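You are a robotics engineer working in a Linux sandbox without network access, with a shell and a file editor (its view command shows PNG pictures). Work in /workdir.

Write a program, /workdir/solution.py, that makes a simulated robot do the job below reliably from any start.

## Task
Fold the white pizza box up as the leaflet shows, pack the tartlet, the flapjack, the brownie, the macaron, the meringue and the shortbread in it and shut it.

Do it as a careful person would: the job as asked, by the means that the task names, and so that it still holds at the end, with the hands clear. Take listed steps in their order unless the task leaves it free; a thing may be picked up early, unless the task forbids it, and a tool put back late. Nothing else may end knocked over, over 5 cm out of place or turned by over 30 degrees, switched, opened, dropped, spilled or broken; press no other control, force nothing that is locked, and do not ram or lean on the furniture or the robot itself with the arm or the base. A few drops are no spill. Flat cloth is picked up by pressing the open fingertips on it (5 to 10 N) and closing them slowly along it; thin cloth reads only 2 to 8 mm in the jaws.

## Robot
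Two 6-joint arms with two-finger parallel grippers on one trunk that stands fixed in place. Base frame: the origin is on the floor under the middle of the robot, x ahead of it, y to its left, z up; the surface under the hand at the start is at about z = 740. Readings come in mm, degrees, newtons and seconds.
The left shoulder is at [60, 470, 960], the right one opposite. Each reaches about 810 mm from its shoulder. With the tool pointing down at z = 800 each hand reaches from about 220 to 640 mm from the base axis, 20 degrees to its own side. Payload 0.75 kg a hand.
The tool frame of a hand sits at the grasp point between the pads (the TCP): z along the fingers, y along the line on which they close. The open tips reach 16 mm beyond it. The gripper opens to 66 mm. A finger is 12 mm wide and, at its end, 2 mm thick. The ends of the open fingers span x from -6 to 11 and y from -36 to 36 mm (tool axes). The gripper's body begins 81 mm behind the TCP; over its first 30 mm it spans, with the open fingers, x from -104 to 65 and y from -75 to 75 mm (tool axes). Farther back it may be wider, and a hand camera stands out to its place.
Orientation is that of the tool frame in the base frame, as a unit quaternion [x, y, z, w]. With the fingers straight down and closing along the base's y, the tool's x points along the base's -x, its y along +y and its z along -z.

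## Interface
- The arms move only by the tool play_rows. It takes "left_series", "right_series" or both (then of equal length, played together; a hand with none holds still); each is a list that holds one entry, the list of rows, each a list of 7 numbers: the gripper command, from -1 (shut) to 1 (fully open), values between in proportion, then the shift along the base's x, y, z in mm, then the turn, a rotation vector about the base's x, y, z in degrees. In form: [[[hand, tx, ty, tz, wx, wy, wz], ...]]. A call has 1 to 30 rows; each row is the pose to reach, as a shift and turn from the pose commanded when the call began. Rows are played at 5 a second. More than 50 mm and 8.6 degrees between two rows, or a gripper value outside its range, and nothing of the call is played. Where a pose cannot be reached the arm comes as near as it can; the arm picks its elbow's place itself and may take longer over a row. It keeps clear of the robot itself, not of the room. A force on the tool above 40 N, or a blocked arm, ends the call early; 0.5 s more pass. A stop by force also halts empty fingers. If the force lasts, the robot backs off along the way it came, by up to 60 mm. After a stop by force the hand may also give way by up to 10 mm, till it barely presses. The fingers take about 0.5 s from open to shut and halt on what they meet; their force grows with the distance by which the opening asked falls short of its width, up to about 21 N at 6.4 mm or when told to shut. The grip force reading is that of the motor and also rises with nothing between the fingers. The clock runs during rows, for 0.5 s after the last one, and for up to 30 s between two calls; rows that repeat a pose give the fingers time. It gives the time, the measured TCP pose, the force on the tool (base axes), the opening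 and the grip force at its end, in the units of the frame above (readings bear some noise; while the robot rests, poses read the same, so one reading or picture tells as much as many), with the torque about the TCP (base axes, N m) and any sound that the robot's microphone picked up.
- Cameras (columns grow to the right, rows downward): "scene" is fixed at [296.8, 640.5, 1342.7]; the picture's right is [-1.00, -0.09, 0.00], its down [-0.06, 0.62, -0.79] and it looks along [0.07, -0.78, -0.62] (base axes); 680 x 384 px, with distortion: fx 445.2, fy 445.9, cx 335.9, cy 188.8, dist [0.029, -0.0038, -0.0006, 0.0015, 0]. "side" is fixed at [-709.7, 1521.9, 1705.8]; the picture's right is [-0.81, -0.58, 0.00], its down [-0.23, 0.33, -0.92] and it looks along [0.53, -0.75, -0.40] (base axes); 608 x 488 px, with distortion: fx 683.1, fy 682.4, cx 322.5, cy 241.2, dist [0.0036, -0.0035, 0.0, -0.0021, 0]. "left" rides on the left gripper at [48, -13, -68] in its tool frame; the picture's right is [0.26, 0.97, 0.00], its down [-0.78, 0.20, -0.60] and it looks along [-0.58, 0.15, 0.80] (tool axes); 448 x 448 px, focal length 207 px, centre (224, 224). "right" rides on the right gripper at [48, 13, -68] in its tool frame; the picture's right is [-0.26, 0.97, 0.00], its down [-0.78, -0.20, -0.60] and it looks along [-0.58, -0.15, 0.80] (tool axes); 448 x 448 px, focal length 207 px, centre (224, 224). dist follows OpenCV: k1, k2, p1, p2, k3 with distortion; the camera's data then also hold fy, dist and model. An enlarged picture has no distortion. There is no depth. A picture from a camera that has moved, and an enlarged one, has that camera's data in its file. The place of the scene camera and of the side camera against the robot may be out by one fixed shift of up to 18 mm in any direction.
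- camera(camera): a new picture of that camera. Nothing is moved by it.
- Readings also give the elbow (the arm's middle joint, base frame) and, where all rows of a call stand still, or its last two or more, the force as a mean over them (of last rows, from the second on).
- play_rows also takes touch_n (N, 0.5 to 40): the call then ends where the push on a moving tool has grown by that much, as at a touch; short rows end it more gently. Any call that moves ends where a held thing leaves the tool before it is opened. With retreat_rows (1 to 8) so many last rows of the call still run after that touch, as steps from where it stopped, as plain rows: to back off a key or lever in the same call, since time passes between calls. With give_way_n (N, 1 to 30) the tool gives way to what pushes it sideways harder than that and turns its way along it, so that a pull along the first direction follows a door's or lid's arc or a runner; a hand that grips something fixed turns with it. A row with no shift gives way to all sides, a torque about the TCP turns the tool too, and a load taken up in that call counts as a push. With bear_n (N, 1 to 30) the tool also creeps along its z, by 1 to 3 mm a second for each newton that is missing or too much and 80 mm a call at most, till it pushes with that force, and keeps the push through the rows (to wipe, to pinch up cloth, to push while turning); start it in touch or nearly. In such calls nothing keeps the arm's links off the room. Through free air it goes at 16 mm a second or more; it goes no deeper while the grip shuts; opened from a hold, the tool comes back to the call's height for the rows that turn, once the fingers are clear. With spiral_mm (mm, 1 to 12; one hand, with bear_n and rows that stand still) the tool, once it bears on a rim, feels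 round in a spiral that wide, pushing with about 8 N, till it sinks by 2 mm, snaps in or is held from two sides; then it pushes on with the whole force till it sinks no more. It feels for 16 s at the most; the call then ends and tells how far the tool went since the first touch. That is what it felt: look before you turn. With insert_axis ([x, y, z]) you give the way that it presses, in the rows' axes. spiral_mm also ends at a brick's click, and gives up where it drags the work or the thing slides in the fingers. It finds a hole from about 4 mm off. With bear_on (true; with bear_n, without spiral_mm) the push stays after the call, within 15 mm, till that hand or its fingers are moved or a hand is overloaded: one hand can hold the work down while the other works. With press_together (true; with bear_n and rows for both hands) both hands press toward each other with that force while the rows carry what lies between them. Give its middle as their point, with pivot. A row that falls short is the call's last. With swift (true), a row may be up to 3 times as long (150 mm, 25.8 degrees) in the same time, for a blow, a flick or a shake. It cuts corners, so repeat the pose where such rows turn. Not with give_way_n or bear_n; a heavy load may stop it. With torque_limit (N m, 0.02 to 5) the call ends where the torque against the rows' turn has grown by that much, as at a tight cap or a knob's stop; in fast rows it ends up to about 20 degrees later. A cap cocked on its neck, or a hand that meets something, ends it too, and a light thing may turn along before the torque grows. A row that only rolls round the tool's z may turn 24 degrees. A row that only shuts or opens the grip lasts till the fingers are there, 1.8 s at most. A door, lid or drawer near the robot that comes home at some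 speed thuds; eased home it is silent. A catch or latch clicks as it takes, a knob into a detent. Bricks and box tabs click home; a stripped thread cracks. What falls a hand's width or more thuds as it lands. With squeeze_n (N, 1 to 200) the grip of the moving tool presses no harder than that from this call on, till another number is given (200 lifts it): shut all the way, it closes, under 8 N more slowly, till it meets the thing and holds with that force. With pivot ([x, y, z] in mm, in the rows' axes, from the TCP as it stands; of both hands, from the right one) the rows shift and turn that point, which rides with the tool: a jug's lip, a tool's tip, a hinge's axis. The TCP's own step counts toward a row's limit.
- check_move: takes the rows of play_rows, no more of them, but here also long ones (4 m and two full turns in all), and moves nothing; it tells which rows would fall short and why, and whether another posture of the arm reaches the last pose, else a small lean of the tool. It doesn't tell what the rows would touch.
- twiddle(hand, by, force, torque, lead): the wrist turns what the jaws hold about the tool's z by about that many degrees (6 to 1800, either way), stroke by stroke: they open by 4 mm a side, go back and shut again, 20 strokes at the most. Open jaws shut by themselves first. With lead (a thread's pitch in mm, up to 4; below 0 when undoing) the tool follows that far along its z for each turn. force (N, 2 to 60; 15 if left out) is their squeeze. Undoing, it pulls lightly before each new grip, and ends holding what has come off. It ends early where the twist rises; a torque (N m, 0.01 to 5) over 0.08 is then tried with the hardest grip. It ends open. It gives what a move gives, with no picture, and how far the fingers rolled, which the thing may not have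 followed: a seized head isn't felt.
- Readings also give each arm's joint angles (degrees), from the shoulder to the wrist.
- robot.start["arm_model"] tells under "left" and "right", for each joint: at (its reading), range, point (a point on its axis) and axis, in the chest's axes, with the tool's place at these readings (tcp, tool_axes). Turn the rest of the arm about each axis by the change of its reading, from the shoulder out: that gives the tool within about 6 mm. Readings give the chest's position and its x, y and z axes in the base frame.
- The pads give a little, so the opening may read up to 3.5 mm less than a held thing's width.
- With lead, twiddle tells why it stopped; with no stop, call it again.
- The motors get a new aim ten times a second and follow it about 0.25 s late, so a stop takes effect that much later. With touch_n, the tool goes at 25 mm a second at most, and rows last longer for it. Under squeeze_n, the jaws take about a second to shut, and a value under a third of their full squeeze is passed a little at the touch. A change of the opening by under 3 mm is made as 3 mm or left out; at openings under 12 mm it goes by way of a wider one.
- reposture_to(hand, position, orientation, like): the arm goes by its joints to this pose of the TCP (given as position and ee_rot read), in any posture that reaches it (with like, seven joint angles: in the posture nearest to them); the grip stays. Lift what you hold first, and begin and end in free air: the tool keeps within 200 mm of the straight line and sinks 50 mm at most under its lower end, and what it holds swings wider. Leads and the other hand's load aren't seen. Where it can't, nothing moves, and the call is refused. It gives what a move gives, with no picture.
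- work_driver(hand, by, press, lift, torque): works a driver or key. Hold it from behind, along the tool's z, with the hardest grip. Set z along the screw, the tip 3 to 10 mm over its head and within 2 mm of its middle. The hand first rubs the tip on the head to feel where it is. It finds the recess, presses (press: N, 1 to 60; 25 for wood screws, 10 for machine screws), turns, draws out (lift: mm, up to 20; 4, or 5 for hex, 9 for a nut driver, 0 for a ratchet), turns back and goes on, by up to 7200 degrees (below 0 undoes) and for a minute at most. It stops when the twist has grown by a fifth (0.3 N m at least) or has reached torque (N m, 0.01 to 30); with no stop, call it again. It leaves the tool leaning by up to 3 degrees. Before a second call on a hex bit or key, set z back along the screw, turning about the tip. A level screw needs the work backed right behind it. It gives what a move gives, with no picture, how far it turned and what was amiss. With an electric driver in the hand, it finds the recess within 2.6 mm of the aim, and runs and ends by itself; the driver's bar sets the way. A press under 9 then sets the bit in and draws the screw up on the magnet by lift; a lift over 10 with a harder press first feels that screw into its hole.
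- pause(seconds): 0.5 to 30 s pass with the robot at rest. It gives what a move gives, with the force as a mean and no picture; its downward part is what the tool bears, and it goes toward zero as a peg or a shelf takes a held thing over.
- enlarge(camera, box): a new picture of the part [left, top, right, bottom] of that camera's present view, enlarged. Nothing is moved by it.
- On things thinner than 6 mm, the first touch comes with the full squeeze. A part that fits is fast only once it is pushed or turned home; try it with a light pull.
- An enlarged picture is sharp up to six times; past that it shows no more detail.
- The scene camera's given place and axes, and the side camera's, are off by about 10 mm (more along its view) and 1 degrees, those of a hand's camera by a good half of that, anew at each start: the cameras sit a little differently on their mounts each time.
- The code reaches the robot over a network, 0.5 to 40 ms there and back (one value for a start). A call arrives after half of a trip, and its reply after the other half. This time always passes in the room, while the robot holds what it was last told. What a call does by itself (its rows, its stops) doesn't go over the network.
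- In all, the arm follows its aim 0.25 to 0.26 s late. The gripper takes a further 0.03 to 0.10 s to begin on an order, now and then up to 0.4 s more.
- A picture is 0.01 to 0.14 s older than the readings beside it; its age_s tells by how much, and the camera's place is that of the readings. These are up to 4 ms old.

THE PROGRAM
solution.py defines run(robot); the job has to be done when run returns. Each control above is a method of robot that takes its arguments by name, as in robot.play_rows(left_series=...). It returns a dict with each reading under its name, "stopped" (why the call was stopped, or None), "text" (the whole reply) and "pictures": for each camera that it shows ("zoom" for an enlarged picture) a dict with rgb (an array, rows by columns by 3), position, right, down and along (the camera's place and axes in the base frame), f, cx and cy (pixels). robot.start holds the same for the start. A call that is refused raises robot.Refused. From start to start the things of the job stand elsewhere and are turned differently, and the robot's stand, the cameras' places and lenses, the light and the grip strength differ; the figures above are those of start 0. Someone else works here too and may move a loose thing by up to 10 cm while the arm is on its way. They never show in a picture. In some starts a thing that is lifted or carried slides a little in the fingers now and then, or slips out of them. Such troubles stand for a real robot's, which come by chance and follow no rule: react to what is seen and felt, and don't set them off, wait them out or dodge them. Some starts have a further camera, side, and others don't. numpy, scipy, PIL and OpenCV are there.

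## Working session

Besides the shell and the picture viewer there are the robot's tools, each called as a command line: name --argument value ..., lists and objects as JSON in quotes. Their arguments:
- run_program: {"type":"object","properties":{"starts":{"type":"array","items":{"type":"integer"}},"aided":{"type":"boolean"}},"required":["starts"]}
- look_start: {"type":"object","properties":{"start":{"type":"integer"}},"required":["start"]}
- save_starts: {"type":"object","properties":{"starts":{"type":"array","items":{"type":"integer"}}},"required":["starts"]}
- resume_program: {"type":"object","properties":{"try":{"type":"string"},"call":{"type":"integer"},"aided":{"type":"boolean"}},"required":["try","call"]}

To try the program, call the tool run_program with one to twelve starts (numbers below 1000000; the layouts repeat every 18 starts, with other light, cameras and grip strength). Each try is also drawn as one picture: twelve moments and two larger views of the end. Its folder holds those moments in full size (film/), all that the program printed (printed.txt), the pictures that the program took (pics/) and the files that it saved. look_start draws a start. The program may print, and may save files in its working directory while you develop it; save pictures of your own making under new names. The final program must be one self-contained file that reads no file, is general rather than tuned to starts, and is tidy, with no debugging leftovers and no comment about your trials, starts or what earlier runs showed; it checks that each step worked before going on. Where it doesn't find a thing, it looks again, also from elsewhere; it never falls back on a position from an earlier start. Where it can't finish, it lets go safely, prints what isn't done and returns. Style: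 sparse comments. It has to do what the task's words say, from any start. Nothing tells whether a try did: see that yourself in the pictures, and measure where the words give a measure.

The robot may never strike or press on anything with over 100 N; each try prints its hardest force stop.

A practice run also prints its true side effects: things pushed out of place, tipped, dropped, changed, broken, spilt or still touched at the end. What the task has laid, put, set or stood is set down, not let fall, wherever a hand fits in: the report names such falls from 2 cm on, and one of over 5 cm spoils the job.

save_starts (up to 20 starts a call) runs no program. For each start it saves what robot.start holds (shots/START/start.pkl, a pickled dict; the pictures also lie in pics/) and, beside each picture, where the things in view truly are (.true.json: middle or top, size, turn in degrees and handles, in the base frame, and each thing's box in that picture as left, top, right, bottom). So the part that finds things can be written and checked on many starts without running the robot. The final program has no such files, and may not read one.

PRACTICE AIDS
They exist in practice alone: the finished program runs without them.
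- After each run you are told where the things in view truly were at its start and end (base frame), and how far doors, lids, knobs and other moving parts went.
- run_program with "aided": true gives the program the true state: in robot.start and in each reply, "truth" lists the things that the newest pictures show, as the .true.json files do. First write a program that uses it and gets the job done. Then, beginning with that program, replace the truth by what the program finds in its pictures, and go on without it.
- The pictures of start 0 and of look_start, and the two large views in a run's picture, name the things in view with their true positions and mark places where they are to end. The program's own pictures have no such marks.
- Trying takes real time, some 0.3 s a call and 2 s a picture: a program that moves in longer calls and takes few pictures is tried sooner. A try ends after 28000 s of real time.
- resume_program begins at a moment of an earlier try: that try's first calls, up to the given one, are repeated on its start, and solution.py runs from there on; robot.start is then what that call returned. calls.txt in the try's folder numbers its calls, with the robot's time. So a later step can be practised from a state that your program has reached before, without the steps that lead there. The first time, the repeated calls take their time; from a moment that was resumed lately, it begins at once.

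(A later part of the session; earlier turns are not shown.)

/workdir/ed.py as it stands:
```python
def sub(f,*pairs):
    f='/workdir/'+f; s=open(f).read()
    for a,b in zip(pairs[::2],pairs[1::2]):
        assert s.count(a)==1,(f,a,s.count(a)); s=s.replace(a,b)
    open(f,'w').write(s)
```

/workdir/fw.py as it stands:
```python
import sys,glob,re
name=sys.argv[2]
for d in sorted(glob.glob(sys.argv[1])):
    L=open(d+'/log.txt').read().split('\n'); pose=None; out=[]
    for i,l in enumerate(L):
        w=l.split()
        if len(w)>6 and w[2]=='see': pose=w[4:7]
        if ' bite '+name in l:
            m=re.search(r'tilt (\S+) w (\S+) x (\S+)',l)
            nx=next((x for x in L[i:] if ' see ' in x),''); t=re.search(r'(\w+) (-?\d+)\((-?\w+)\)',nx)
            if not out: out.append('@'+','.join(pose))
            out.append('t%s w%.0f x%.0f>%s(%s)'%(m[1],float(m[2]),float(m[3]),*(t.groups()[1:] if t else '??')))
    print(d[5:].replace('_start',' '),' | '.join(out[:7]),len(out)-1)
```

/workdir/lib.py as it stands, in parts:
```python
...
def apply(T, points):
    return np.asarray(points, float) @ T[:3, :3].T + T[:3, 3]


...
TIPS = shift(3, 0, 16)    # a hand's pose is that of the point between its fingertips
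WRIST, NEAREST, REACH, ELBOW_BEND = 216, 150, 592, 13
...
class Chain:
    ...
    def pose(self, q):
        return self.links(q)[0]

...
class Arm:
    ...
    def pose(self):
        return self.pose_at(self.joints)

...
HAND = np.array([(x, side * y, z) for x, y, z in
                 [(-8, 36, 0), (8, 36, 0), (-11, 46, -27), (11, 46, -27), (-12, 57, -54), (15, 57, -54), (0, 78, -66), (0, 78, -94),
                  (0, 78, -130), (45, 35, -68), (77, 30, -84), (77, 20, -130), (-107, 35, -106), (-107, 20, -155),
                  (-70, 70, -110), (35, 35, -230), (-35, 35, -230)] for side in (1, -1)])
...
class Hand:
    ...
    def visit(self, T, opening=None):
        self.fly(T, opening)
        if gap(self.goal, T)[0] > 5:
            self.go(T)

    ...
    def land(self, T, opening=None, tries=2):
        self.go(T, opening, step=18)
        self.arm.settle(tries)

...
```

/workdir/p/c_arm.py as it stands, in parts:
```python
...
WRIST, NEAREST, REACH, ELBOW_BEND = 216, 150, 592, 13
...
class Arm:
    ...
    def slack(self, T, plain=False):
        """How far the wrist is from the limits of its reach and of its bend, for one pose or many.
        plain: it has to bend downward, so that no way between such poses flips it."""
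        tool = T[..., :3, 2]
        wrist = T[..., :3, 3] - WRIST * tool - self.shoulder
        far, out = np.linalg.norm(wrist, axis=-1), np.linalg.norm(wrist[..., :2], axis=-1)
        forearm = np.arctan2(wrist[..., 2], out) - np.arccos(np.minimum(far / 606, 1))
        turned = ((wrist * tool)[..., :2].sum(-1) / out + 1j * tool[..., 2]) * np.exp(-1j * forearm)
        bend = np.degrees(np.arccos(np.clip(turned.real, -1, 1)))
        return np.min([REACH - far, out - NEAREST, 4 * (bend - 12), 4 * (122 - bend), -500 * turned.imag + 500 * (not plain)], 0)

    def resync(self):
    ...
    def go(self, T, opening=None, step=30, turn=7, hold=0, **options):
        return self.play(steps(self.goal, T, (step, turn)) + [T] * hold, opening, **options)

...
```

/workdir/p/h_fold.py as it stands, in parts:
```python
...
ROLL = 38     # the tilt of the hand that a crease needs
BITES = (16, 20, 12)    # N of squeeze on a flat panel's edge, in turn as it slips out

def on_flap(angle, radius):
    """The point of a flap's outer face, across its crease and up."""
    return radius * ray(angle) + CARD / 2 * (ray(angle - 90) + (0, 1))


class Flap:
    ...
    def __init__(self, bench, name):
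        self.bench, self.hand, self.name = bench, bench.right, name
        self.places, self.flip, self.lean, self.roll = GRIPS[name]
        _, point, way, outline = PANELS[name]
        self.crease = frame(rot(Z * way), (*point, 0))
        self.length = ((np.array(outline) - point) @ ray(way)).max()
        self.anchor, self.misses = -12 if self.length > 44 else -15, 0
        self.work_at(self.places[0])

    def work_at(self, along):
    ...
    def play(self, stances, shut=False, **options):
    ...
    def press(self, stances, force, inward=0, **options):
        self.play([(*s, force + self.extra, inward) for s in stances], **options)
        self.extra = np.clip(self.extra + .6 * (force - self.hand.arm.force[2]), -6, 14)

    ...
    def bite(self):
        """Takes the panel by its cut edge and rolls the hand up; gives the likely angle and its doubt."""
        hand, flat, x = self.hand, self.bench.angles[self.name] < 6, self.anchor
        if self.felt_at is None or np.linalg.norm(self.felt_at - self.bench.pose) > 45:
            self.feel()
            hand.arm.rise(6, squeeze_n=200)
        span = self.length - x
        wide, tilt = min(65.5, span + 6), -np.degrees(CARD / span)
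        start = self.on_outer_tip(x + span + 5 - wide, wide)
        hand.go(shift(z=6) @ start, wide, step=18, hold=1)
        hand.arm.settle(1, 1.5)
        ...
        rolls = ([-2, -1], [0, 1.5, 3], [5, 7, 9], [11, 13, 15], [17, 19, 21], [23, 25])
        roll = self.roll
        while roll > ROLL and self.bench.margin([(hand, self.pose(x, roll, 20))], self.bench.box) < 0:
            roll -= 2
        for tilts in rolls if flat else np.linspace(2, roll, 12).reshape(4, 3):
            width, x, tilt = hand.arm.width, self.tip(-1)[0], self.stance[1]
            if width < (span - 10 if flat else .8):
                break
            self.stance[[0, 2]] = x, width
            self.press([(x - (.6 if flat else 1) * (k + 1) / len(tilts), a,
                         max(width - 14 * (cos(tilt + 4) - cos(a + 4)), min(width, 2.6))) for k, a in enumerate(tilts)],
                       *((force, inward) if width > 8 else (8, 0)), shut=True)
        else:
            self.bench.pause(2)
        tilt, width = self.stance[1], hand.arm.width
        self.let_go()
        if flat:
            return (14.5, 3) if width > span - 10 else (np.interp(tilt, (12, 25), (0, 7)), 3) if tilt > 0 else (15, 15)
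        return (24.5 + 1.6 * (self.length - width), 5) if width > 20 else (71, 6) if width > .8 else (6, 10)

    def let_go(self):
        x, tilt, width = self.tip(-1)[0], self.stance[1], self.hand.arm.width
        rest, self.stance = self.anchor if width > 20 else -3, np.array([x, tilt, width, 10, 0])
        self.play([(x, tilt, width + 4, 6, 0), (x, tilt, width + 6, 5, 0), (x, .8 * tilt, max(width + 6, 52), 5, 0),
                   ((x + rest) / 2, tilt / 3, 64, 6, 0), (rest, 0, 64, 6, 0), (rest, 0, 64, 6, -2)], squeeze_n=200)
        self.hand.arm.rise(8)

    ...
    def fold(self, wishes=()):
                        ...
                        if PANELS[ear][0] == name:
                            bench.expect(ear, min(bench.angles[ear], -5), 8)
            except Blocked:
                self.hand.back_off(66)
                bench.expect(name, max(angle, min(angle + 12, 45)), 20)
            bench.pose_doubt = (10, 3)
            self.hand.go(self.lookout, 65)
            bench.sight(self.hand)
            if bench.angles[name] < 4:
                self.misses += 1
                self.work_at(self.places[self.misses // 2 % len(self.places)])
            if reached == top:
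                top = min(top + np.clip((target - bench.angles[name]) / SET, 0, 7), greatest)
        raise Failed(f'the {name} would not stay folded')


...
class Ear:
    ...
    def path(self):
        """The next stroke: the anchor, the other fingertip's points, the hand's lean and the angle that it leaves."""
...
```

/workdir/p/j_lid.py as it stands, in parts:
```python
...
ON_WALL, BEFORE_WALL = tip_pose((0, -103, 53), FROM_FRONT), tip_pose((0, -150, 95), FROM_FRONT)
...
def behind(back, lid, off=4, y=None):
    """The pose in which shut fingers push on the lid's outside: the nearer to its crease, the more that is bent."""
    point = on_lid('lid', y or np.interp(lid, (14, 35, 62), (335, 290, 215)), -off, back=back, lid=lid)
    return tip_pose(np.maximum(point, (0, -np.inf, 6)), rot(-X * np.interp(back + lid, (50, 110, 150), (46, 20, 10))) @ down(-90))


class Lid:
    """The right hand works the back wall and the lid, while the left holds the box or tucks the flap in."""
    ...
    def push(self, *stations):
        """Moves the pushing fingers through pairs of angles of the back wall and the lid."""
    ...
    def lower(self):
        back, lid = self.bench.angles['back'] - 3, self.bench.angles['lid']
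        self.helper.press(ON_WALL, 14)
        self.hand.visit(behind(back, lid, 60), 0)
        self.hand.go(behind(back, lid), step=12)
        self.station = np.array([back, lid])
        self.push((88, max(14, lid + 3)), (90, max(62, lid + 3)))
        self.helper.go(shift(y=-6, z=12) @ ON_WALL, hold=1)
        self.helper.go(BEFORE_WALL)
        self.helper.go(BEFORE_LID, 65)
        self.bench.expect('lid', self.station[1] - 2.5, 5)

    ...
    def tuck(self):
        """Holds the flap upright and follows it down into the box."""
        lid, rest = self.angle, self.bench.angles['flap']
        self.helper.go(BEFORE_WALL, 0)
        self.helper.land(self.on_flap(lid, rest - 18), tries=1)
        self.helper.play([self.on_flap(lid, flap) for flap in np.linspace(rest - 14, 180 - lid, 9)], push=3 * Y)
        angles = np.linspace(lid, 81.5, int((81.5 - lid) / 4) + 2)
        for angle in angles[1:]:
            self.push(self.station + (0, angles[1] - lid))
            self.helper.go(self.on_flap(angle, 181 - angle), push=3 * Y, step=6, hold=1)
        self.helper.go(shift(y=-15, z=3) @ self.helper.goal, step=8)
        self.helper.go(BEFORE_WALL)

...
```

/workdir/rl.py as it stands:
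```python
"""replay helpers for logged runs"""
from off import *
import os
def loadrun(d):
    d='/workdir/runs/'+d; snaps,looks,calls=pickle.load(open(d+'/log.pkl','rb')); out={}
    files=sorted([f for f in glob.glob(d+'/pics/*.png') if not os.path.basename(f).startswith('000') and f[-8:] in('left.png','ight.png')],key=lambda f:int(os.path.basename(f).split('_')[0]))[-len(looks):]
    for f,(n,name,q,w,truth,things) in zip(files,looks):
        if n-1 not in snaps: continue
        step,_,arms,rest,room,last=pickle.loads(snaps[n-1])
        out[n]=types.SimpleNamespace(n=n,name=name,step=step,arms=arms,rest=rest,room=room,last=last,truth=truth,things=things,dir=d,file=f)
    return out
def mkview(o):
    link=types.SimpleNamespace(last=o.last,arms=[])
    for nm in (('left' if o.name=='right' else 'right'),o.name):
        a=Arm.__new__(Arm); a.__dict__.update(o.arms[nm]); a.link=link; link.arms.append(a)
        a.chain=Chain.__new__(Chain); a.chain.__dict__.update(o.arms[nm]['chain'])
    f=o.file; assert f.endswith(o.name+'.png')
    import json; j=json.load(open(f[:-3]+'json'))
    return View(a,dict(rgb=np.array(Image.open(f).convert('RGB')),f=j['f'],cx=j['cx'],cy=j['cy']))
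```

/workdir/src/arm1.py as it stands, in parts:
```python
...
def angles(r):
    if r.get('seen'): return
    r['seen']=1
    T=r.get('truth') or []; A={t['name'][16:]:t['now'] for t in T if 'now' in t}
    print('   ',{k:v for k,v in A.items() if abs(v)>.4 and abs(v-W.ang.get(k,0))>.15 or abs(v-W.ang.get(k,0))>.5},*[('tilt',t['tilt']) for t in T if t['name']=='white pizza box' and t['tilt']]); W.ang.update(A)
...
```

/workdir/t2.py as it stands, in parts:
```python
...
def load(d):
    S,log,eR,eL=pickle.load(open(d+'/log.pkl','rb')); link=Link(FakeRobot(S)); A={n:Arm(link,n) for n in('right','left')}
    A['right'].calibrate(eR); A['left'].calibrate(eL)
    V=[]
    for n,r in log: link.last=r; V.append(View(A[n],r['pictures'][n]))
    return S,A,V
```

View /workdir/v/m.png

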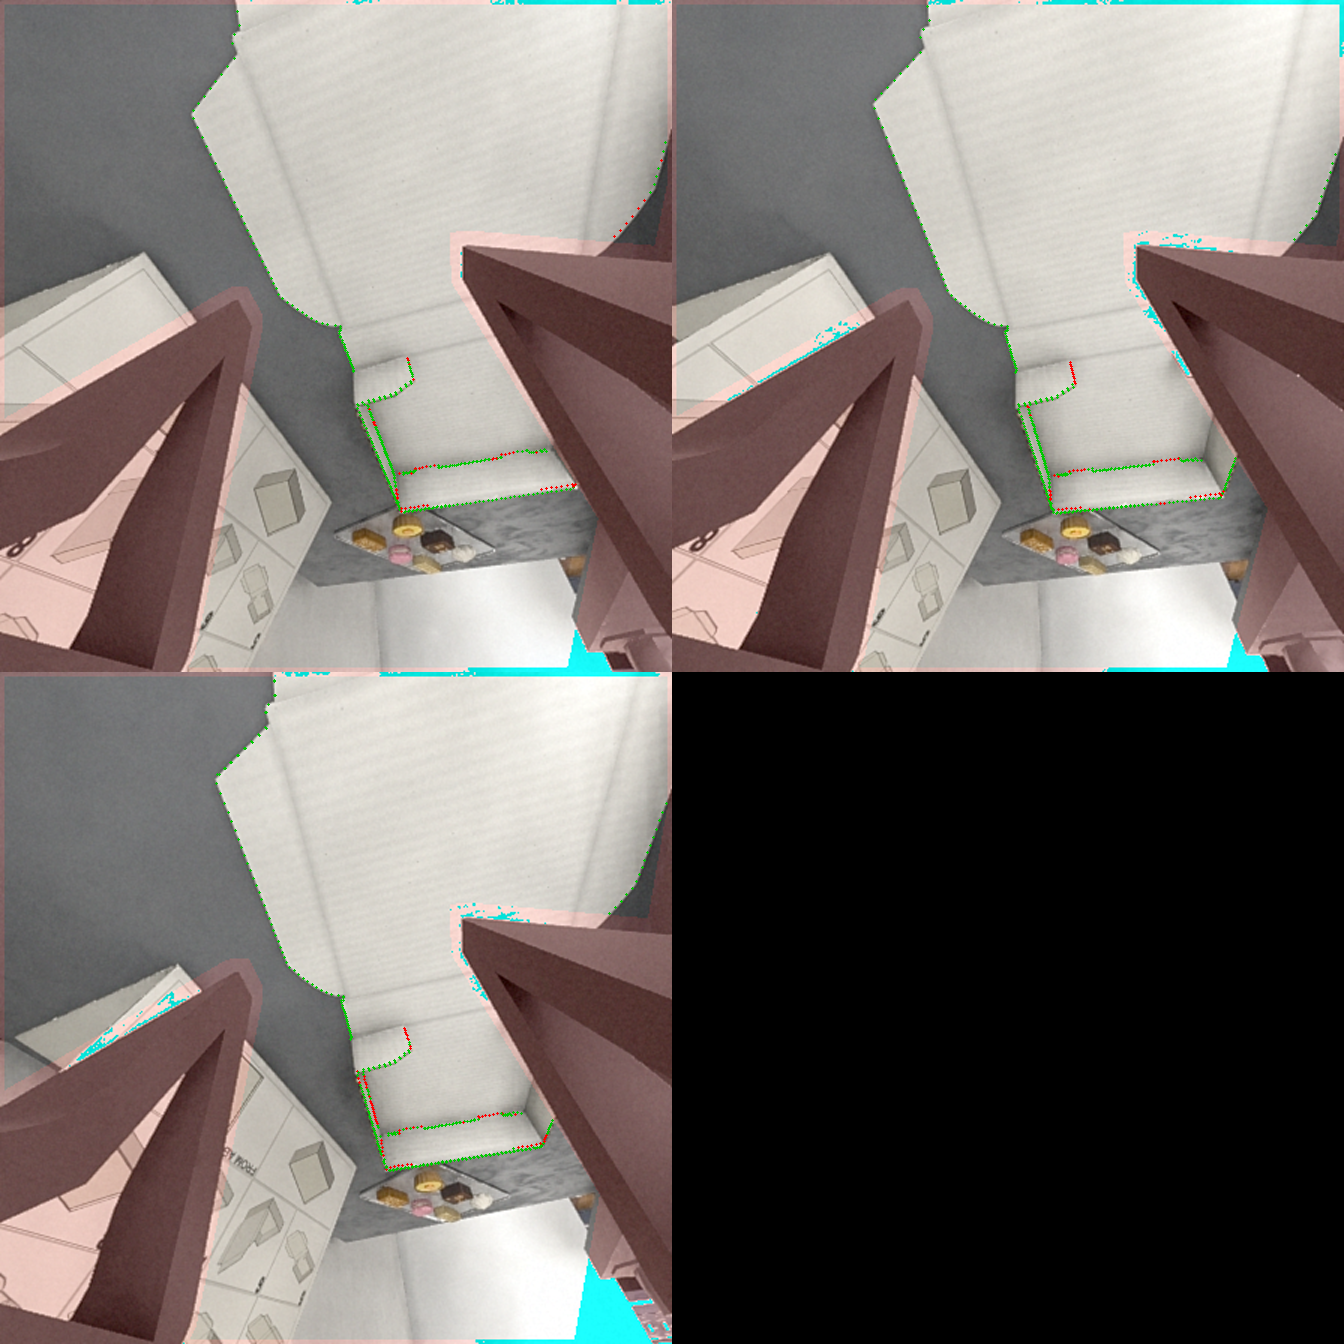

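```bash
cd /workdir; for p in 'near wing' 'far wall' 'near wall' 'flap'; do echo == $p; python3 fw.py 'runs/10[01]_start*' "$p" | sed -E 's/ \| t(48|3[5-9]|4[0-7]) [^|]*//g; s/ +\|/ |/g' | cut -c1-125; done
```

```text
== near wing
100 110 @390,-151,203 | t25 w49 x-15>18(16)| t48 w3 x-2>75(73) 3
100 111 @343,-105,195 | t25 w46 x-10>19(14)| t-3 w40 x-8>10(33)
100 112 @339,-146,198 | t25 w45 x-8>19(14)| t48 w3 x-2>72(69) 3
100 114 @372,-139,185 | t25 w48 x-19>15(16)| t48 w3 x-3>75(74) 3
100 115 @439,-111,173 | t25 w44 x-9>18(14)| t48 w3 x-4>74(74) 3
100 117 @339,-176,197 | t9 w27 x-5>14(0) | t23 w0 x-1>40(1) | t23 w0 x0>2(0) | t15 w21 x-6>5(0) | t9 w30 x-6>4(0) | t15 w28 x
100 118  -1
100 119 @442,-114,173 | t25 w46 x-10>21(14)| t48 w3 x-4>68(68) 3
100 120 @400,-111,179 | t25 w44 x-10>19(14)| t48 w30 x-12>47(44)
100 122 @387,-94,185 | t25 w44 x-7>21(13)| t48 w25 x-3>48(47)
100 124 @390,-270,182 | t25 w44 x-9>17(14)| t48 w3 x-4>74(73) 3
100 125 @394,-96,184 | t25 w47 x-14>17(15)| t-3 w42 x-6>6(34)
101 110 @391,-149,203 | t25 w0 x-1>13(10)| t48 w28 x-4>48(45)
101 117 @382,-153,190 | t15 w5 x5>0(1) | t21 w36 x-6>12(8)| t48 w30 x-7>45(44)
101 118  -1
101 124 @385,-142,185 | t3 w44 x-11>0(0) | t15 w15 x-7>14(5)| t48 w31 x-5>42(42)
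101 125 @374,-106,189 | t25 w0 x4>15(9)| t48 w31 x-2>45(42)
101 126 @379,-90,192 | t21 w40 x-8>12(8)| t48 w36 x-8>28(30)| t48 w3 x-1>74(72) 5
101 127 @412,-80,178 | t25 w0 x1>12(9)| t48 w26 x-3>47(47)
101 129 @349,-125,198 | t21 w16 x-3>3(8) | t-3 w39 x-1>18(9)| t48 w28 x-9>53(50)
101 130 @402,-128,187 | t-3 w43 x-3>-2(1) | t-3 w41 x-2>-1(1) | t25 w49 x-14>17(16)| t48 w3 x-7>75(75) 5
101 132 @383,-293,186 | t15 w23 x-4>14(3)| t48 w31 x-5>36(42)
101 133 @442,-109,173 | t21 w36 x-5>13(9)| t48 w28 x-10>48(45)
101 137 @427,-80,174 | t9 w0 x-2>-4(0) | t-3 w43 x-6>-4(0) | t9 w26 x-15>-1(0) | t9 w44 x-6>-0(0) | t21 w0 x4>-2(4) | t21 w38
== far wall
100 110 @517,-356,156 | t25 w57 x-16>-5(-7)| t48 w2 x-11>-5(-7) 3
100 111 @410,-207,180 | t21 w39 x-31>-5(-6) | t25 w55 x-28>-5(-6)| t48 w3 x-15>-5(-6) 4
100 112 @379,-225,181 | t21 w14 x-43>-4(-17) | t25 w54 x-47>-4(-17)| t48 w3 x-10>-4(-17) 4
100 114 @334,-254,189 | t15 w44 x-38>2(1) | t25 w0 x-40>10(8)| t48 w36 x-21>45(43)
100 115 @355,-230,174 | t25 w54 x-35>-15(-14)| t48 w3 x-14>-15(-14) 3
100 117 @419,-288,175 | t15 w16 x-33>-5(-6) | t25 w45 x-40>-5(-6)| t48 w3 x-18>-5(-6) 4
100 118 @292,-311,169 | t21 w28 x-47>3(3) | t25 w51 x-44>14(13)| t48 w3 x-12>72(72) 4
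100 119 @378,-189,187 | t25 w0 x-28>105(89)| t48 w37 x-13>105(89)
100 120 @330,-189,178 | t25 w0 x-23>10(8)| t48 w35 x-14>45(45)
100 122 @353,-236,185 | t25 w0 x-33>-5(-8)| t48 w36 x-25>-5(-8) | t-3 w30 x-13>-5(-8) | t-2 w30 x-13>-5(-8)
100 124 @330,-239,183 | t21 w0 x-42>4(4) | t25 w54 x-49>17(15)| t48 w2 x-16>76(75) 4
100 125 @400,-205,170 | t21 w40 x-26>-5(-8)| t48 w38 x-16>-5(-8)
101 110 @466,-352,157 | t15 w26 x-14>-3(-4) | t25 w56 x-14>-4(-4)| t48 w3 x-12>-3(-4) 4
101 117 @420,-292,174 | t21 w0 x-42>-7(-5)| t48 w43 x-26>-9(-5)
101 118 @291,-316,170 | t15 w1 x-34>3(0) | t-3 w43 x-6>0(0) | t15 w39 x-32>0(1) | t-1 w50 x-19>3(3) | t-3 w48 x-12>3(3) | t25
101 124 @332,-238,183 | t21 w0 x-30>8(6)| t48 w39 x-25>34(34)
101 125 @399,-205,169 | t21 w0 x-24>-5(-6)| t48 w37 x-21>-5(-6)
101 126 @431,-240,181 | t25 w0 x-29>-5(-5)| t48 w37 x-15>-5(-5)
101 127 @376,-201,179 | t25 w0 x-25>13(10)| t48 w37 x-17>42(42)
101 129 @430,-142,162 | t21 w47 x-24>-5(-14)| t48 w36 x-11>-5(-14)
101 130 @380,-228,181 | t21 w5 x-25>-4(-2)| t48 w41 x-32>-3(-2)
101 132 @335,-254,189 | t15 w50 x-29>6(3) | t21 w45 x-32>13(8)| t48 w36 x-57>27(26)| t48 w3 x-41>58(57) 11
101 133 @380,-222,180 | t21 w10 x-37>1(-18)| t48 w37 x-24>-1(-18)
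101 137 @344,-173,181 | t15 w3 x-36>-5(-6) | t25 w54 x-27>-5(-6)| t48 w3 x-9>-5(-6) 4
== near wall
100 110 @511,-355,154 | t25 w52 x-7>15(12)| t48 w35 x-1>46(45)
100 111 @459,-161,172 | t25 w53 x-9>14(12)| t48 w39 x0>42(40)
100 112 @425,-213,189 | t25 w51 x-5>13(12)| t48 w38 x-2>41(39)
100 114 @401,-240,162 | t25 w49 x-8>-2(-1)| t23 w0 x9>-2(-1)| t48 w3 x-6>-1(-1) 5
100 115 @379,-208,200 | t21 w30 x-10>3(5) | t25 w52 x-7>19(16)| t48 w41 x-0>36(35)
100 117 @433,-299,194 | t25 w51 x-4>16(12)| t48 w39 x-1>41(39)
100 118 @368,-318,169 | t-5 w42 x-18>-7(1) | t-5 w45 x-12>-6(1) | t-5 w39 x-13>-6(1) | t-5 w39 x-12>-6(1) | t-5 w24 x-4>-6(1)
100 119 @418,-124,191 | t25 w0 x3>9(8)| t48 w38 x-3>41(41)
100 120 @399,-188,174 | t25 w53 x-8>-10(-13)| t48 w3 x-6>68(69) 3
100 122 @401,-259,184 | t25 w50 x-4>14(12)| t48 w35 x-6>45(44)
100 124 @403,-229,173 | t25 w52 x-7>-5(-2)| t48 w2 x-8>70(71) 3
100 125 @419,-131,170 | t21 w33 x-9>4(5) | t25 w53 x-10>19(15)| t48 w2 x-4>76(76) 4
101 110 @511,-355,154 | t21 w38 x-0>4(7) | t21 w45 x-3>5(11) | t9 w49 x-3>3(12) | t3 w49 x-12>3(12) | t-1 w38 x-2>7(8)
101 117 @432,-300,194 | t-1 w50 x-4>-0(1) | t-1 w48 x-6>-0(1) | t25 w54 x-14>16(13)| t23 w0 x6>10(11)
101 118 @366,-327,169 | t21 w4 x6>-11(1) | t21 w45 x-5>-11(2)| t48 w37 x-3>-11(3)
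101 124 @399,-230,174 | t21 w44 x-7>-9(-10)| t48 w40 x0>-10(-10)
101 125 @418,-131,170 | t21 w38 x-2>5(7) | t21 w45 x-7>6(10)| t48 w41 x2>35(35)| t48 w2 x-2>75(75) 6
101 126 @458,-229,186 | t21 w50 x-3>5(7) | t21 w48 x-3>6(11)| t48 w39 x0>40(38)
101 127 @420,-227,174 | t25 w0 x6>13(6)| t48 w0 x-0>23(16)| t48 w0 x7>23(21)
101 129 @458,-161,172 | t21 w37 x-4>5(7) | t15 w50 x-4>4(8) | t15 w47 x-2>4(9) | t21 w45 x-5>6(12)| t23 w0 x9>15(13) 8
101 130 @426,-213,190 | t21 w16 x5>4(7) | t9 w45 x1>3(8) | t25 w51 x-7>19(18)| t48 w2 x0>81(75) 5
101 132 @409,-240,168 | t21 w23 x-3>-1(-3)| t48 w42 x-3>-1(-3)
101 133 @378,-208,200 | t21 w50 x-8>5(7)| t35 w0 x6>16(13)| t48 w39 x-2>42(40)
101 137 @418,-123,190 | t21 w27 x-7>6(8)| t48 w38 x-5>40(40)
== flap
100 110 @456,-189,176 | t25 w47 x-11>17(16)| t38 w30 x-1>38(38)
100 111 @347,-120,196 | t25 w48 x-13>17(15)| t38 w30 x-2>38(38)
100 112 @316,-159,184 | t25 w48 x-13>22(15)| t38 w29 x-5>38(38)
100 114 @286,-132,184 | t25 w48 x-15>17(16)| t38 w2 x-4>67(72) 3
100 115 @435,-129,174 | t25 w48 x-12>17(15)| t38 w28 x-3>40(39)
100 117 @312,-160,179 | t25 w49 x-15>14(16)| t38 w3 x-2>64(67) 3
100 118  -1
100 119 @438,-130,173 | t25 w48 x-11>16(15)| t38 w29 x-5>37(38)
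100 120 @397,-129,180 | t25 w48 x-10>19(15)| t38 w30 x-9>38(37)
100 122 @386,-112,185 | t25 w47 x-10>17(15)| t38 w31 x-5>36(37)
100 124 @378,-288,186 | t25 w49 x-21>16(15)| t38 w2 x-9>72(71) 3
100 125 @393,-112,185 | t25 w47 x-11>16(15)| t38 w30 x-1>38(38)
101 110 @519,-196,166 | t25 w37 x-2>14(11)| t38 w32 x-2>32(34)
101 117 @323,-164,179 | t9 w44 x-10>-0(1) | t15 w37 x-4>6(3) | t-1 w42 x-6>4(6)| t38 w36 x-9>27(26)
101 118  -1
101 124 @291,-138,179 | t25 w0 x-9>12(9)| t38 w33 x-11>31(32)
101 125 @371,-130,192 | t25 w37 x-6>13(13)| t38 w30 x-3>40(38)
101 126 @363,-115,190 | t25 w37 x-2>12(11)| t38 w32 x-5>32(35)
101 127 @408,-102,179 | t25 w37 x-0>15(11)| t38 w30 x-6>34(37)
101 129 @355,-123,198 | t21 w40 x-7>13(9)| t38 w31 x-3>27(36)
101 130 @327,-143,182 | t21 w42 x-14>13(9)| t38 w30 x-6>28(37)
101 132 @289,-141,186 | t15 w40 x-4>3(6) | t-1 w40 x-5>17(8)| t38 w34 x-9>30(32)
101 133 @436,-129,174 | t21 w44 x-9>13(10)| t38 w32 x-4>34(34)
101 137 @422,-100,174 | t21 w37 x-2>13(8)| t38 w33 x-0>32(32)
```

```bash
cd /workdir; cat ft.py; for a in "100_start117 near.wing" "100_start124 far.wing" "101_start129 near.wall" "100_start119 far.wing" "100_start122 far.wing"; do set -- $a; grep -h "bite $2" runs/$1/log.txt | head -3 | cut -c1-70; done
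```

```text
"""python3 ft.py RUN a b panel: fingertips in the crease's frame"""
from rl import *
d,a,b,name=sys.argv[1],int(sys.argv[2]),int(sys.argv[3]),sys.argv[4]
snaps,looks,calls=pickle.load(open(f'/workdir/runs/{d}/log.pkl','rb'))
along,flip,_,_=GRIPS[name][:4] if not isinstance(GRIPS[name][0],tuple) else (0,)+GRIPS[name][1:4]
_,point,way,outline=PANELS[name]; F=frame(rot(Z*way),(*point,0))
for n,c,r in calls:
    if not a<=n<=b or c!='play_rows': continue
    k=max(k for k in snaps if k<=n); k2=min([k for k in snaps if k>=n],default=k); _,_,arms,rest,room,_=pickle.loads(snaps[k2 if pickle.loads(snaps[k2])[3]['seen_at'] is None and 0 else k])
    if '-n' in sys.argv: rest=pickle.loads(snaps[k2])[3]
    link=types.SimpleNamespace(last=r); A=Arm.__new__(Arm); A.__dict__.update(arms['right']); A.link=link; A.chain=Chain.__new__(Chain); A.chain.__dict__.update(arms['right']['chain'])
    B=on_table(rest['pose'])@F; T=inv(B)@A.pose; i,o=(apply(T,Y*s*flip*A.width/2) for s in(-1,1))
    print(n,'in %.1f %.1f  out %.1f %.1f  y %.0f w %.1f tilt %.1f lean %.1f F'%(i[0],i[2],o[0],o[2],i[1],A.width,np.degrees(np.arctan2(-T[0,2]*-1,-T[2,2])),np.degrees(np.arcsin(T[1,2]))),(A.force@B[:3,:3]).round(),'grip %.0f'%r['right_finger_force'])
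#765 1096s   bite near wing tilt 9 w 26.9 x -5.4 extra 14
#777 1112s   bite near wing tilt 23 w 0.0 x -1.4 extra 14
#788 1130s   bite near wing tilt 23 w 0.0 x 0.3 extra 14
#551 787s   bite far wing tilt 15 w 0.0 x -40.5 extra 11
#577 823s   bite far wing tilt 23 w 0.0 x -18.3 extra 10
#590 843s   bite far wing tilt 35 w 0.0 x -32.4 extra 9
#85 91s   bite near wall tilt 21 w 37.0 x -3.7 extra 7
#99 109s   bite near wall tilt 15 w 50.0 x -3.6 extra 3
#112 126s   bite near wall tilt 15 w 47.2 x -2.0 extra 3
#559 797s   bite far wing tilt 9 w 26.3 x -25.3 extra 9
#572 816s   bite far wing tilt 15 w 9.9 x -18.6 extra 7
#588 838s   bite far wing tilt 25 w 49.4 x -23.7 extra 7
#558 784s   bite far wing tilt 25 w 49.4 x -29.6 extra 0
#573 806s   bite far wing tilt 48 w 33.1 x -20.9 extra 1
#587 826s   bite far wing tilt 48 w 2.9 x -12.6 extra 3
```

```bash
cd /workdir; python3 ft.py 100_start117 752 765 'near wing'; echo; python3 ft.py 100_start124 540 551 'far wing'; echo; python3 ft.py 101_start129 73 85 'near wall'; echo; python3 ft.py 100_start119 548 572 'far wing'; echo;  python3 ft.py 100_start122 545 558 'far wing'
```

```text
753 in -11.8 8.8  out 47.8 3.7  y -5 w 59.8 tilt -4.9 lean 0.4 F [-1.  0.  1.] grip 0
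754 in -10.3 7.6  out 49.3 2.7  y -5 w 59.8 tilt -4.6 lean 0.1 F [-1. -0.  0.] grip 0
755 in -10.3 6.5  out 49.7 1.6  y -5 w 60.2 tilt -4.7 lean 0.0 F [ 2.  1. 27.] grip 1
756 in -9.9 4.6  out 49.9 3.6  y -5 w 59.8 tilt -1.0 lean 0.2 F [ 3. -0. 19.] grip 0
757 in -10.4 8.6  out 49.4 7.7  y -6 w 59.8 tilt -0.8 lean -0.2 F [-1. -1. -2.] grip 0
758 in -13.0 13.4  out 46.5 7.9  y -4 w 59.8 tilt -5.3 lean 0.3 F [-1.  1. -2.] grip 0
759 in -11.6 12.7  out 48.0 7.4  y -6 w 59.8 tilt -5.1 lean -0.2 F [-1.  0. -1.] grip 0
760 in -6.0 5.2  out 49.5 1.7  y -6 w 55.7 tilt -3.6 lean -0.1 F [14.  0. 25.] grip 5
761 in -4.7 4.7  out 49.7 1.8  y -5 w 54.4 tilt -3.1 lean 0.0 F [ 2.  0. 19.] grip 1
762 in -3.7 4.8  out 44.5 1.9  y -5 w 48.3 tilt -3.4 lean 0.2 F [ 2.  1. 16.] grip 11
763 in -4.1 4.5  out 44.2 3.5  y -5 w 48.3 tilt -1.2 lean 0.2 F [ 8. -0. 21.] grip 10
764 in -3.9 4.8  out 44.0 7.3  y -5 w 48.0 tilt 2.9 lean 0.0 F [ 8.  1. 19.] grip 10
765 in -0.9 5.4  out 25.7 9.1  y -6 w 26.9 tilt 8.0 lean 0.1 F [-0.  0.  4.] grip 0

540 in -70.3 4.4  out -14.6 -0.3  y -28 w 59.4 tilt -4.3 lean 1.7 F [-1.  1. 10.] grip 0
541 in -70.6 2.5  out -14.3 1.2  y -28 w 59.9 tilt -1.1 lean 0.5 F [ 1. -0.  9.] grip 0
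542 in -73.0 7.2  out -16.7 5.8  y -27 w 59.9 tilt -1.4 lean 0.4 F [ 1. -1. -1.] grip 0
543 in -72.3 9.7  out -16.2 5.0  y -28 w 59.9 tilt -4.1 lean 1.6 F [-2.  1.  2.] grip 0
544 in -73.0 4.3  out -22.3 -0.3  y -27 w 54.3 tilt -4.5 lean 1.8 F [ 5. -1.  4.] grip 1
545 in -72.8 2.3  out -22.2 -0.7  y -28 w 54.0 tilt -2.9 lean 1.2 F [ 3. -1. 11.] grip 0
546 in -72.9 1.9  out -22.3 -0.8  y -28 w 54.0 tilt -2.6 lean 1.1 F [ 4. -1. 14.] grip 1
547 in -73.7 2.1  out -23.6 -0.5  y -27 w 53.5 tilt -2.6 lean 0.9 F [ 9. -3. 14.] grip 9
548 in -78.8 1.7  out -30.1 0.2  y -26 w 52.1 tilt -1.5 lean 0.6 F [11. -5. 21.] grip 10
549 in -84.0 1.8  out -35.6 4.2  y -24 w 51.8 tilt 2.5 lean -0.8 F [12. -5. 21.] grip 10
550 in -91.6 1.9  out -44.3 9.0  y -22 w 51.3 tilt 7.5 lean -2.7 F [12. -5. 18.] grip 10
551 in -94.5 2.3  out -94.5 2.3  y -21 w 0.0 tilt 9.6 lean -6.6 F [-4.  1. 24.] grip 23

73 in -11.2 2.7  out 54.6 -2.3  y 0 w 66.0 tilt -4.3 lean 0.2 F [-0.  2.  6.] grip 0
74 in -10.7 0.7  out 55.3 0.0  y 0 w 66.0 tilt -0.6 lean 0.2 F [1. 1. 6.] grip 0
75 in -12.2 9.5  out 53.8 9.0  y -2 w 66.0 tilt -0.4 lean -0.2 F [-0.  0. -1.] grip 0
76 in -12.2 8.5  out 53.6 3.4  y -2 w 66.0 tilt -4.4 lean -0.3 F [-2. -2. -1.] grip 0
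77 in -12.7 9.0  out 53.1 3.7  y 1 w 66.0 tilt -4.6 lean 0.4 F [-0. -2. -1.] grip 0
78 in -8.0 2.3  out 52.8 -2.3  y 0 w 61.0 tilt -4.3 lean 0.6 F [ 9.  6. 10.] grip 3
79 in -7.7 0.6  out 52.2 -2.4  y 1 w 60.0 tilt -2.8 lean -0.1 F [ 0.  0. 18.] grip 0
80 in -5.5 0.3  out 48.6 -2.5  y 2 w 54.2 tilt -2.9 lean -0.2 F [ 4.  1. 19.] grip 16
81 in -5.9 0.4  out 48.3 -0.9  y 1 w 54.2 tilt -1.4 lean -0.0 F [ 9.  3. 20.] grip 15
82 in -5.8 0.3  out 48.2 2.6  y 1 w 54.0 tilt 2.3 lean 0.2 F [ 9.  2. 20.] grip 15
83 in -5.9 0.4  out 47.4 8.0  y 1 w 53.8 tilt 8.1 lean 0.2 F [ 8.  3. 20.] grip 14
84 in -6.0 0.6  out 45.5 13.6  y 1 w 53.2 tilt 14.2 lean 0.0 F [ 9.  3. 23.] grip 16
85 in -3.8 1.0  out 31.0 13.6  y 1 w 37.0 tilt 19.9 lean -0.0 F [ 5. -3. 13.] grip 0

548 in -16.9 7.2  out 42.7 2.4  y 3 w 59.8 tilt -4.6 lean 0.2 F [-2. -1.  1.] grip 0
549 in -17.8 4.8  out 41.2 -0.3  y 2 w 59.3 tilt -4.9 lean -0.3 F [-3. -1. 10.] grip 0
550 in -18.1 2.2  out 41.7 1.1  y 2 w 59.8 tilt -1.0 lean -0.2 F [ 2.  0. 10.] grip 0
551 in -19.6 8.1  out 40.2 6.9  y 1 w 59.8 tilt -1.1 lean -0.5 F [ 2.  1. -1.] grip 0
552 in -16.3 8.8  out 43.3 4.3  y 3 w 59.8 tilt -4.3 lean -0.0 F [-2. -1.  1.] grip 0
553 in -18.1 10.2  out 41.5 5.5  y 2 w 59.8 tilt -4.6 lean -0.2 F [ 1.  0. -1.] grip 0
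554 in -19.0 4.2  out 35.5 -0.0  y 1 w 54.6 tilt -4.5 lean 0.0 F [7. 1. 5.] grip 2
555 in -18.4 2.3  out 35.4 -0.3  y 1 w 53.8 tilt -2.8 lean 0.1 F [ 3.  1. 14.] grip 0
556 in -18.4 2.3  out 34.9 -0.0  y 1 w 53.3 tilt -2.5 lean -0.1 F [ 8.  0. 15.] grip 13
557 in -21.3 2.1  out 32.0 1.2  y 0 w 53.3 tilt -1.0 lean 0.1 F [11.  3. 17.] grip 13
558 in -25.2 2.4  out 27.8 5.0  y -1 w 53.0 tilt 2.8 lean -0.0 F [11.  4. 20.] grip 12
559 in -27.8 2.2  out -1.7 5.9  y -2 w 26.3 tilt 8.1 lean -0.8 F [-2.  4. 24.] grip 0
560 in -20.4 2.4  out 44.6 2.7  y 3 w 65.0 tilt 0.3 lean -0.1 F [-6. -2.  8.] grip 2
561 in -16.9 10.2  out 47.6 10.6  y 3 w 64.5 tilt 0.3 lean -0.0 F [-1. -1. -2.] grip 0
562 in -74.4 150.2  out -9.9 150.5  y 4 w 64.5 tilt 0.3 lean 0.4 F [-0.  0. -2.] grip 0
565 in -22.1 9.4  out 38.0 5.0  y -0 w 60.3 tilt -4.1 lean 0.0 F [-2. -2.  1.] grip 0
566 in -20.6 4.1  out 34.6 0.0  y -2 w 55.4 tilt -4.3 lean 0.3 F [ 7. -0.  5.] grip 3
567 in -19.4 2.3  out 34.8 -0.3  y -1 w 54.3 tilt -2.7 lean 0.1 F [ 4.  1. 20.] grip 0
568 in -19.5 2.3  out 34.0 -0.1  y -2 w 53.6 tilt -2.6 lean 0.1 F [ 9.  3. 21.] grip 13
569 in -21.7 2.3  out 31.5 1.3  y -2 w 53.3 tilt -1.0 lean -0.3 F [11.  3. 17.] grip 13
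570 in -24.3 2.2  out 28.9 4.6  y -3 w 53.3 tilt 2.5 lean -0.2 F [11.  2. 21.] grip 12
571 in -26.4 2.4  out 25.0 10.4  y -4 w 52.0 tilt 8.8 lean -0.6 F [10.  4. 20.] grip 12
572 in -24.2 2.4  out -14.6 4.8  y -4 w 9.9 tilt 13.9 lean -3.4 F [-10.   1.  24.] grip 2

545 in -16.3 4.8  out 43.4 -0.4  y 2 w 60.0 tilt -5.0 lean -0.1 F [-1. -1.  8.] grip 0
546 in -16.9 2.2  out 43.2 1.1  y 2 w 60.2 tilt -1.0 lean -0.1 F [3. 1. 4.] grip 0
547 in -16.8 9.9  out 43.7 9.1  y 2 w 60.5 tilt -0.7 lean -0.3 F [ 1.  0. -1.] grip 0
548 in -16.9 9.4  out 43.5 4.8  y 2 w 60.5 tilt -4.4 lean 0.5 F [-2. -1.  1.] grip 0
549 in -16.8 4.0  out 38.7 -0.2  y 0 w 55.7 tilt -4.3 lean 0.0 F [ 8. -1.  4.] grip 3
550 in -15.7 2.0  out 38.0 -0.5  y 0 w 53.8 tilt -2.7 lean -0.0 F [ 6. -0. 17.] grip 0
551 in -15.9 2.1  out 37.1 -0.2  y 0 w 53.0 tilt -2.5 lean 0.1 F [10.  0. 17.] grip 10
552 in -16.0 2.2  out 37.0 1.5  y -0 w 53.0 tilt -0.8 lean 0.5 F [13.  2. 21.] grip 10
553 in -19.5 2.5  out 33.2 5.0  y -0 w 52.8 tilt 2.8 lean 0.1 F [13.  1. 19.] grip 11
554 in -22.6 2.4  out 29.1 10.4  y -0 w 52.3 tilt 8.8 lean -0.0 F [12.  1. 21.] grip 11
555 in -25.6 2.6  out 24.2 16.0  y -1 w 51.6 tilt 15.0 lean -2.0 F [11.  2. 18.] grip 11
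556 in -28.6 3.2  out 18.7 21.3  y -1 w 50.6 tilt 20.8 lean -8.4 F [ 8.  0. 30.] grip 11
557 in -30.2 3.7  out 14.6 24.5  y -1 w 49.4 tilt 24.7 lean -12.4 F [ 7. -2. 22.] grip 12
```

```bash
cd /workdir; cp -r p p_old6; python3 - <<'E'
from rl import *
st=pickle.load(open('shots/0/start.pkl','rb')); C=Chain(st,'left')
for q2,q4 in ((69,29),(65,36),(64,42),(60,54),(70,60),(70,20),(60,20),(70,90)):
    T=C.pose(np.array([60,q2,q4,0,50,0.]))@TIPS; w=apply(T,(0,0,-WRIST))-C.shoulder; far=np.linalg.norm(w)
    print(q2,q4,'far %.0f'%far,'z %.0f'%w[2],'model q2 %.1f'%(90-np.degrees(np.arcsin(w[2]/far)+np.arccos(min(far/606,1)))))
import glob
for nm in ('left','right'):
    out=[]
    for d in sorted(glob.glob('runs/10[01]_start*')):
        s,l,calls=pickle.load(open(d+'/log.pkl','rb')); q=np.array([r[nm+'_joint angles'] for n,c,r in calls]); out.append((q[:,1].max(),q[:,3].min(),q[:,3].max()))
    print(nm,np.round(out).astype(int).T)
E
```

```text
69 29 far 596 z 9 model q2 78.7
65 36 far 589 z 14 model q2 75.0
64 42 far 581 z -6 model q2 74.1
60 54 far 561 z -24 model q2 70.3
70 60 far 549 z -146 model q2 80.3
70 20 far 601 z 45 model q2 78.7
60 20 far 601 z 148 model q2 68.7
70 90 far 465 z -234 model q2 80.3
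left [[ 66  68  66  68  65  66  49  63  66  68  67  62  70  70  70  66  62  64  64  68  66  66  64  61]
 [ 30  14  16  32  30  13  55  22  36  21  18  46  18  19  21  13  43  38  41  36  20  37  27  38]
 [109 130 135 110 129 111 109 125 120 124 122 133 109 111 109 121 135 112 126 113 134 110 129 127]]
right [[ 66  64  56  51  59  51  30  64  51  62  49  60  68  69  47  57  62  59  59  69  63  51  56  67]
 [ 40  16  49  32  42  65  81  21  54  21  60  16  43  14  81  48  18  48  40  15  18  58  42  14]
 [145 145 144 150 144 150 146 144 148 149 154 151 145 149 156 153 151 151 145 151 144 151 147 146]]
```

```bash
cd /workdir; python3 - <<'E'
from ed import sub
sub('p/c_arm.py',
"""        forearm = np.arctan2(wrist[..., 2], out) - np.arccos(np.minimum(far / 606, 1))
        turned = ((wrist * tool)[..., :2].sum(-1) / out + 1j * tool[..., 2]) * np.exp(-1j * forearm)
        bend = np.degrees(np.arccos(np.clip(turned.real, -1, 1)))
        return np.min([REACH - far, out - NEAREST, 4 * (bend - 12), 4 * (122 - bend), -500 * turned.imag + 500 * (not plain)], 0)
""",
"""        slope, elbow = np.arctan2(wrist[..., 2], out), np.arccos(np.minimum(far / 606, 1))
        turned = ((wrist * tool)[..., :2].sum(-1) / out + 1j * tool[..., 2]) * np.exp(1j * (elbow - slope))
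        bend, upper_arm = np.degrees([np.arccos(np.clip(turned.real, -1, 1)), slope + elbow])
        return np.min([REACH - far, out - NEAREST, 4 * (upper_arm - 12), 4 * (bend - 12), 4 * (122 - bend),
                       -500 * turned.imag + 500 * (not plain)], 0)
""",
"How far the wrist is from the limits of its reach and of its bend,","How far the arm is from the limits of its reach, its shoulder and its wrist,")
sub('p/h_fold.py',
"BITES = (16, 20, 12)    # N of squeeze","BITES = (12, 10.5)    # N of squeeze",
"        self.anchor, self.misses = -12 if self.length > 44 else -15, 0\n",
"        self.anchor, self.misses = -12 if self.length > 44 else -15, 0\n        self.flat = bench.angles[name] < 6    # from here on judged by touch: a slight rise hardly shows in a picture\n",
"hand, flat, x = self.hand, self.bench.angles[self.name] < 6, self.anchor","hand, flat, x = self.hand, self.flat, self.anchor",
"""        self.let_go()
        if flat:
""","""        self.let_go()
        self.flat = 0 < tilt < 25 if flat else width < .8 and tilt < 30
        if flat:
""",
"""            if bench.angles[name] < 4:
                self.misses += 1
""","""            if self.flat:
                self.misses += 1
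""",
"""            self.stance[[0, 2]] = x, width
""","""            self.stance[[0, 2]] = x, width
""")
sub('p/j_lid.py',
"""        self.helper.press(ON_WALL, 14)
        self.hand.visit(behind(back, lid, 60), 0)
        self.hand.go(behind(back, lid), step=12)
        self.station = np.array([back, lid])
        self.push((88, max(14, lid + 3)), (90, max(62, lid + 3)))
""","""        self.helper.press(ON_WALL, 14 if lid < 30 else 20)
        if lid < 30:
            self.hand.visit(behind(back, lid, 60), 0)
            self.hand.go(behind(back, lid), step=12)
            self.station = np.array([back, lid])
            self.push((88, max(14, lid + 3)), (90, 62))
        else:    # the wings jam on the ears unless the lid is left free while the back wall rises
            self.hand.visit(behind(back, 0, 45, 146), 0)
            self.hand.go(behind(back, 0, 12, 146), step=12)
            self.hand.play([behind(angle, 0, 2, 146) for angle in np.linspace(back, 94, 12)]
                           + [behind(90, angle, y=y) for angle, y in ((0, 153), (30, 156), (55, 162), (60, 175), (62, 195), (62, 215))])
            self.station = np.array([90, 62])
""",
"""        lid, rest = self.angle, self.bench.angles['flap']
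        self.helper.go(BEFORE_WALL, 0)
        self.helper.land(self.on_flap(lid, rest - 18), tries=1)
        self.helper.play([self.on_flap(lid, flap) for flap in np.linspace(rest - 14, 180 - lid, 9)], push=3 * Y)
""","""        lid = self.angle
        self.helper.go(BEFORE_WALL, 0)
        self.helper.land(self.on_flap(lid, 50), tries=1)
        self.helper.play([self.on_flap(lid, flap) for flap in np.linspace(55, 180 - lid, 10)], push=3 * Y)
""")
E
python3 - <<'E'
import sys; sys.path.insert(0,'/workdir')
from rl import *
b=types.SimpleNamespace(angles={'back':90}); L=Lid.__new__(Lid); L.bench=b
for lid in (68,71,74):
    for f in (50,59,77,109): 
        T=L.on_flap(lid,f); print(lid,f,T[:3,3].round())
for a in ((50,0,45,146),(50,0,12,146),(50,0,2,146),(94,0,2,146),(90,0,4,153),(90,30,4,156),(90,55,4,162),(90,60,4,175),(90,62,4,215)):
    T=behind(*a); print(a,T[:3,3].round(),T[:3,2].round(2), apply(T,HAND)[:,2].min().round())
E
```

```text
68 50 [  -0. -111.  110.]
68 59 [  -0. -109.  107.]
68 77 [  -0. -103.  100.]
68 109 [ -0. -88.  94.]
71 50 [  -0. -114.   99.]
71 59 [  -0. -112.   95.]
71 77 [  -0. -105.   89.]
71 109 [ -0. -91.  84.]
74 50 [  -0. -116.   88.]
74 59 [  -0. -114.   84.]
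74 77 [  -0. -107.   78.]
74 109 [ -0. -92.  74.]
(50, 0, 45, 146) [  0. 167.   6.] [ 0.  -0.7 -0.7] 0.0
(50, 0, 12, 146) [  0. 142.  23.] [ 0.  -0.7 -0.7] 17.0
(50, 0, 2, 146) [  0. 134.  30.] [ 0.  -0.7 -0.7] 24.0
(94, 0, 2, 146) [  0. 107.  41.] [ 0.  -0.5 -0.9] 38.0
(90, 0, 4, 153) [  0. 112.  48.] [ 0.  -0.5 -0.9] 44.0
(90, 30, 4, 156) [  0. 110.  54.] [ 0.  -0.3 -0.9] 51.0
(90, 55, 4, 162) [  0. 103.  58.] [ 0.  -0.2 -1. ] 57.0
(90, 60, 4, 175) [ 0. 91. 64.] [ 0.  -0.2 -1. ] 63.0
(90, 62, 4, 215) [ 0. 56. 83.] [ 0.  -0.2 -1. ] 81.0
```

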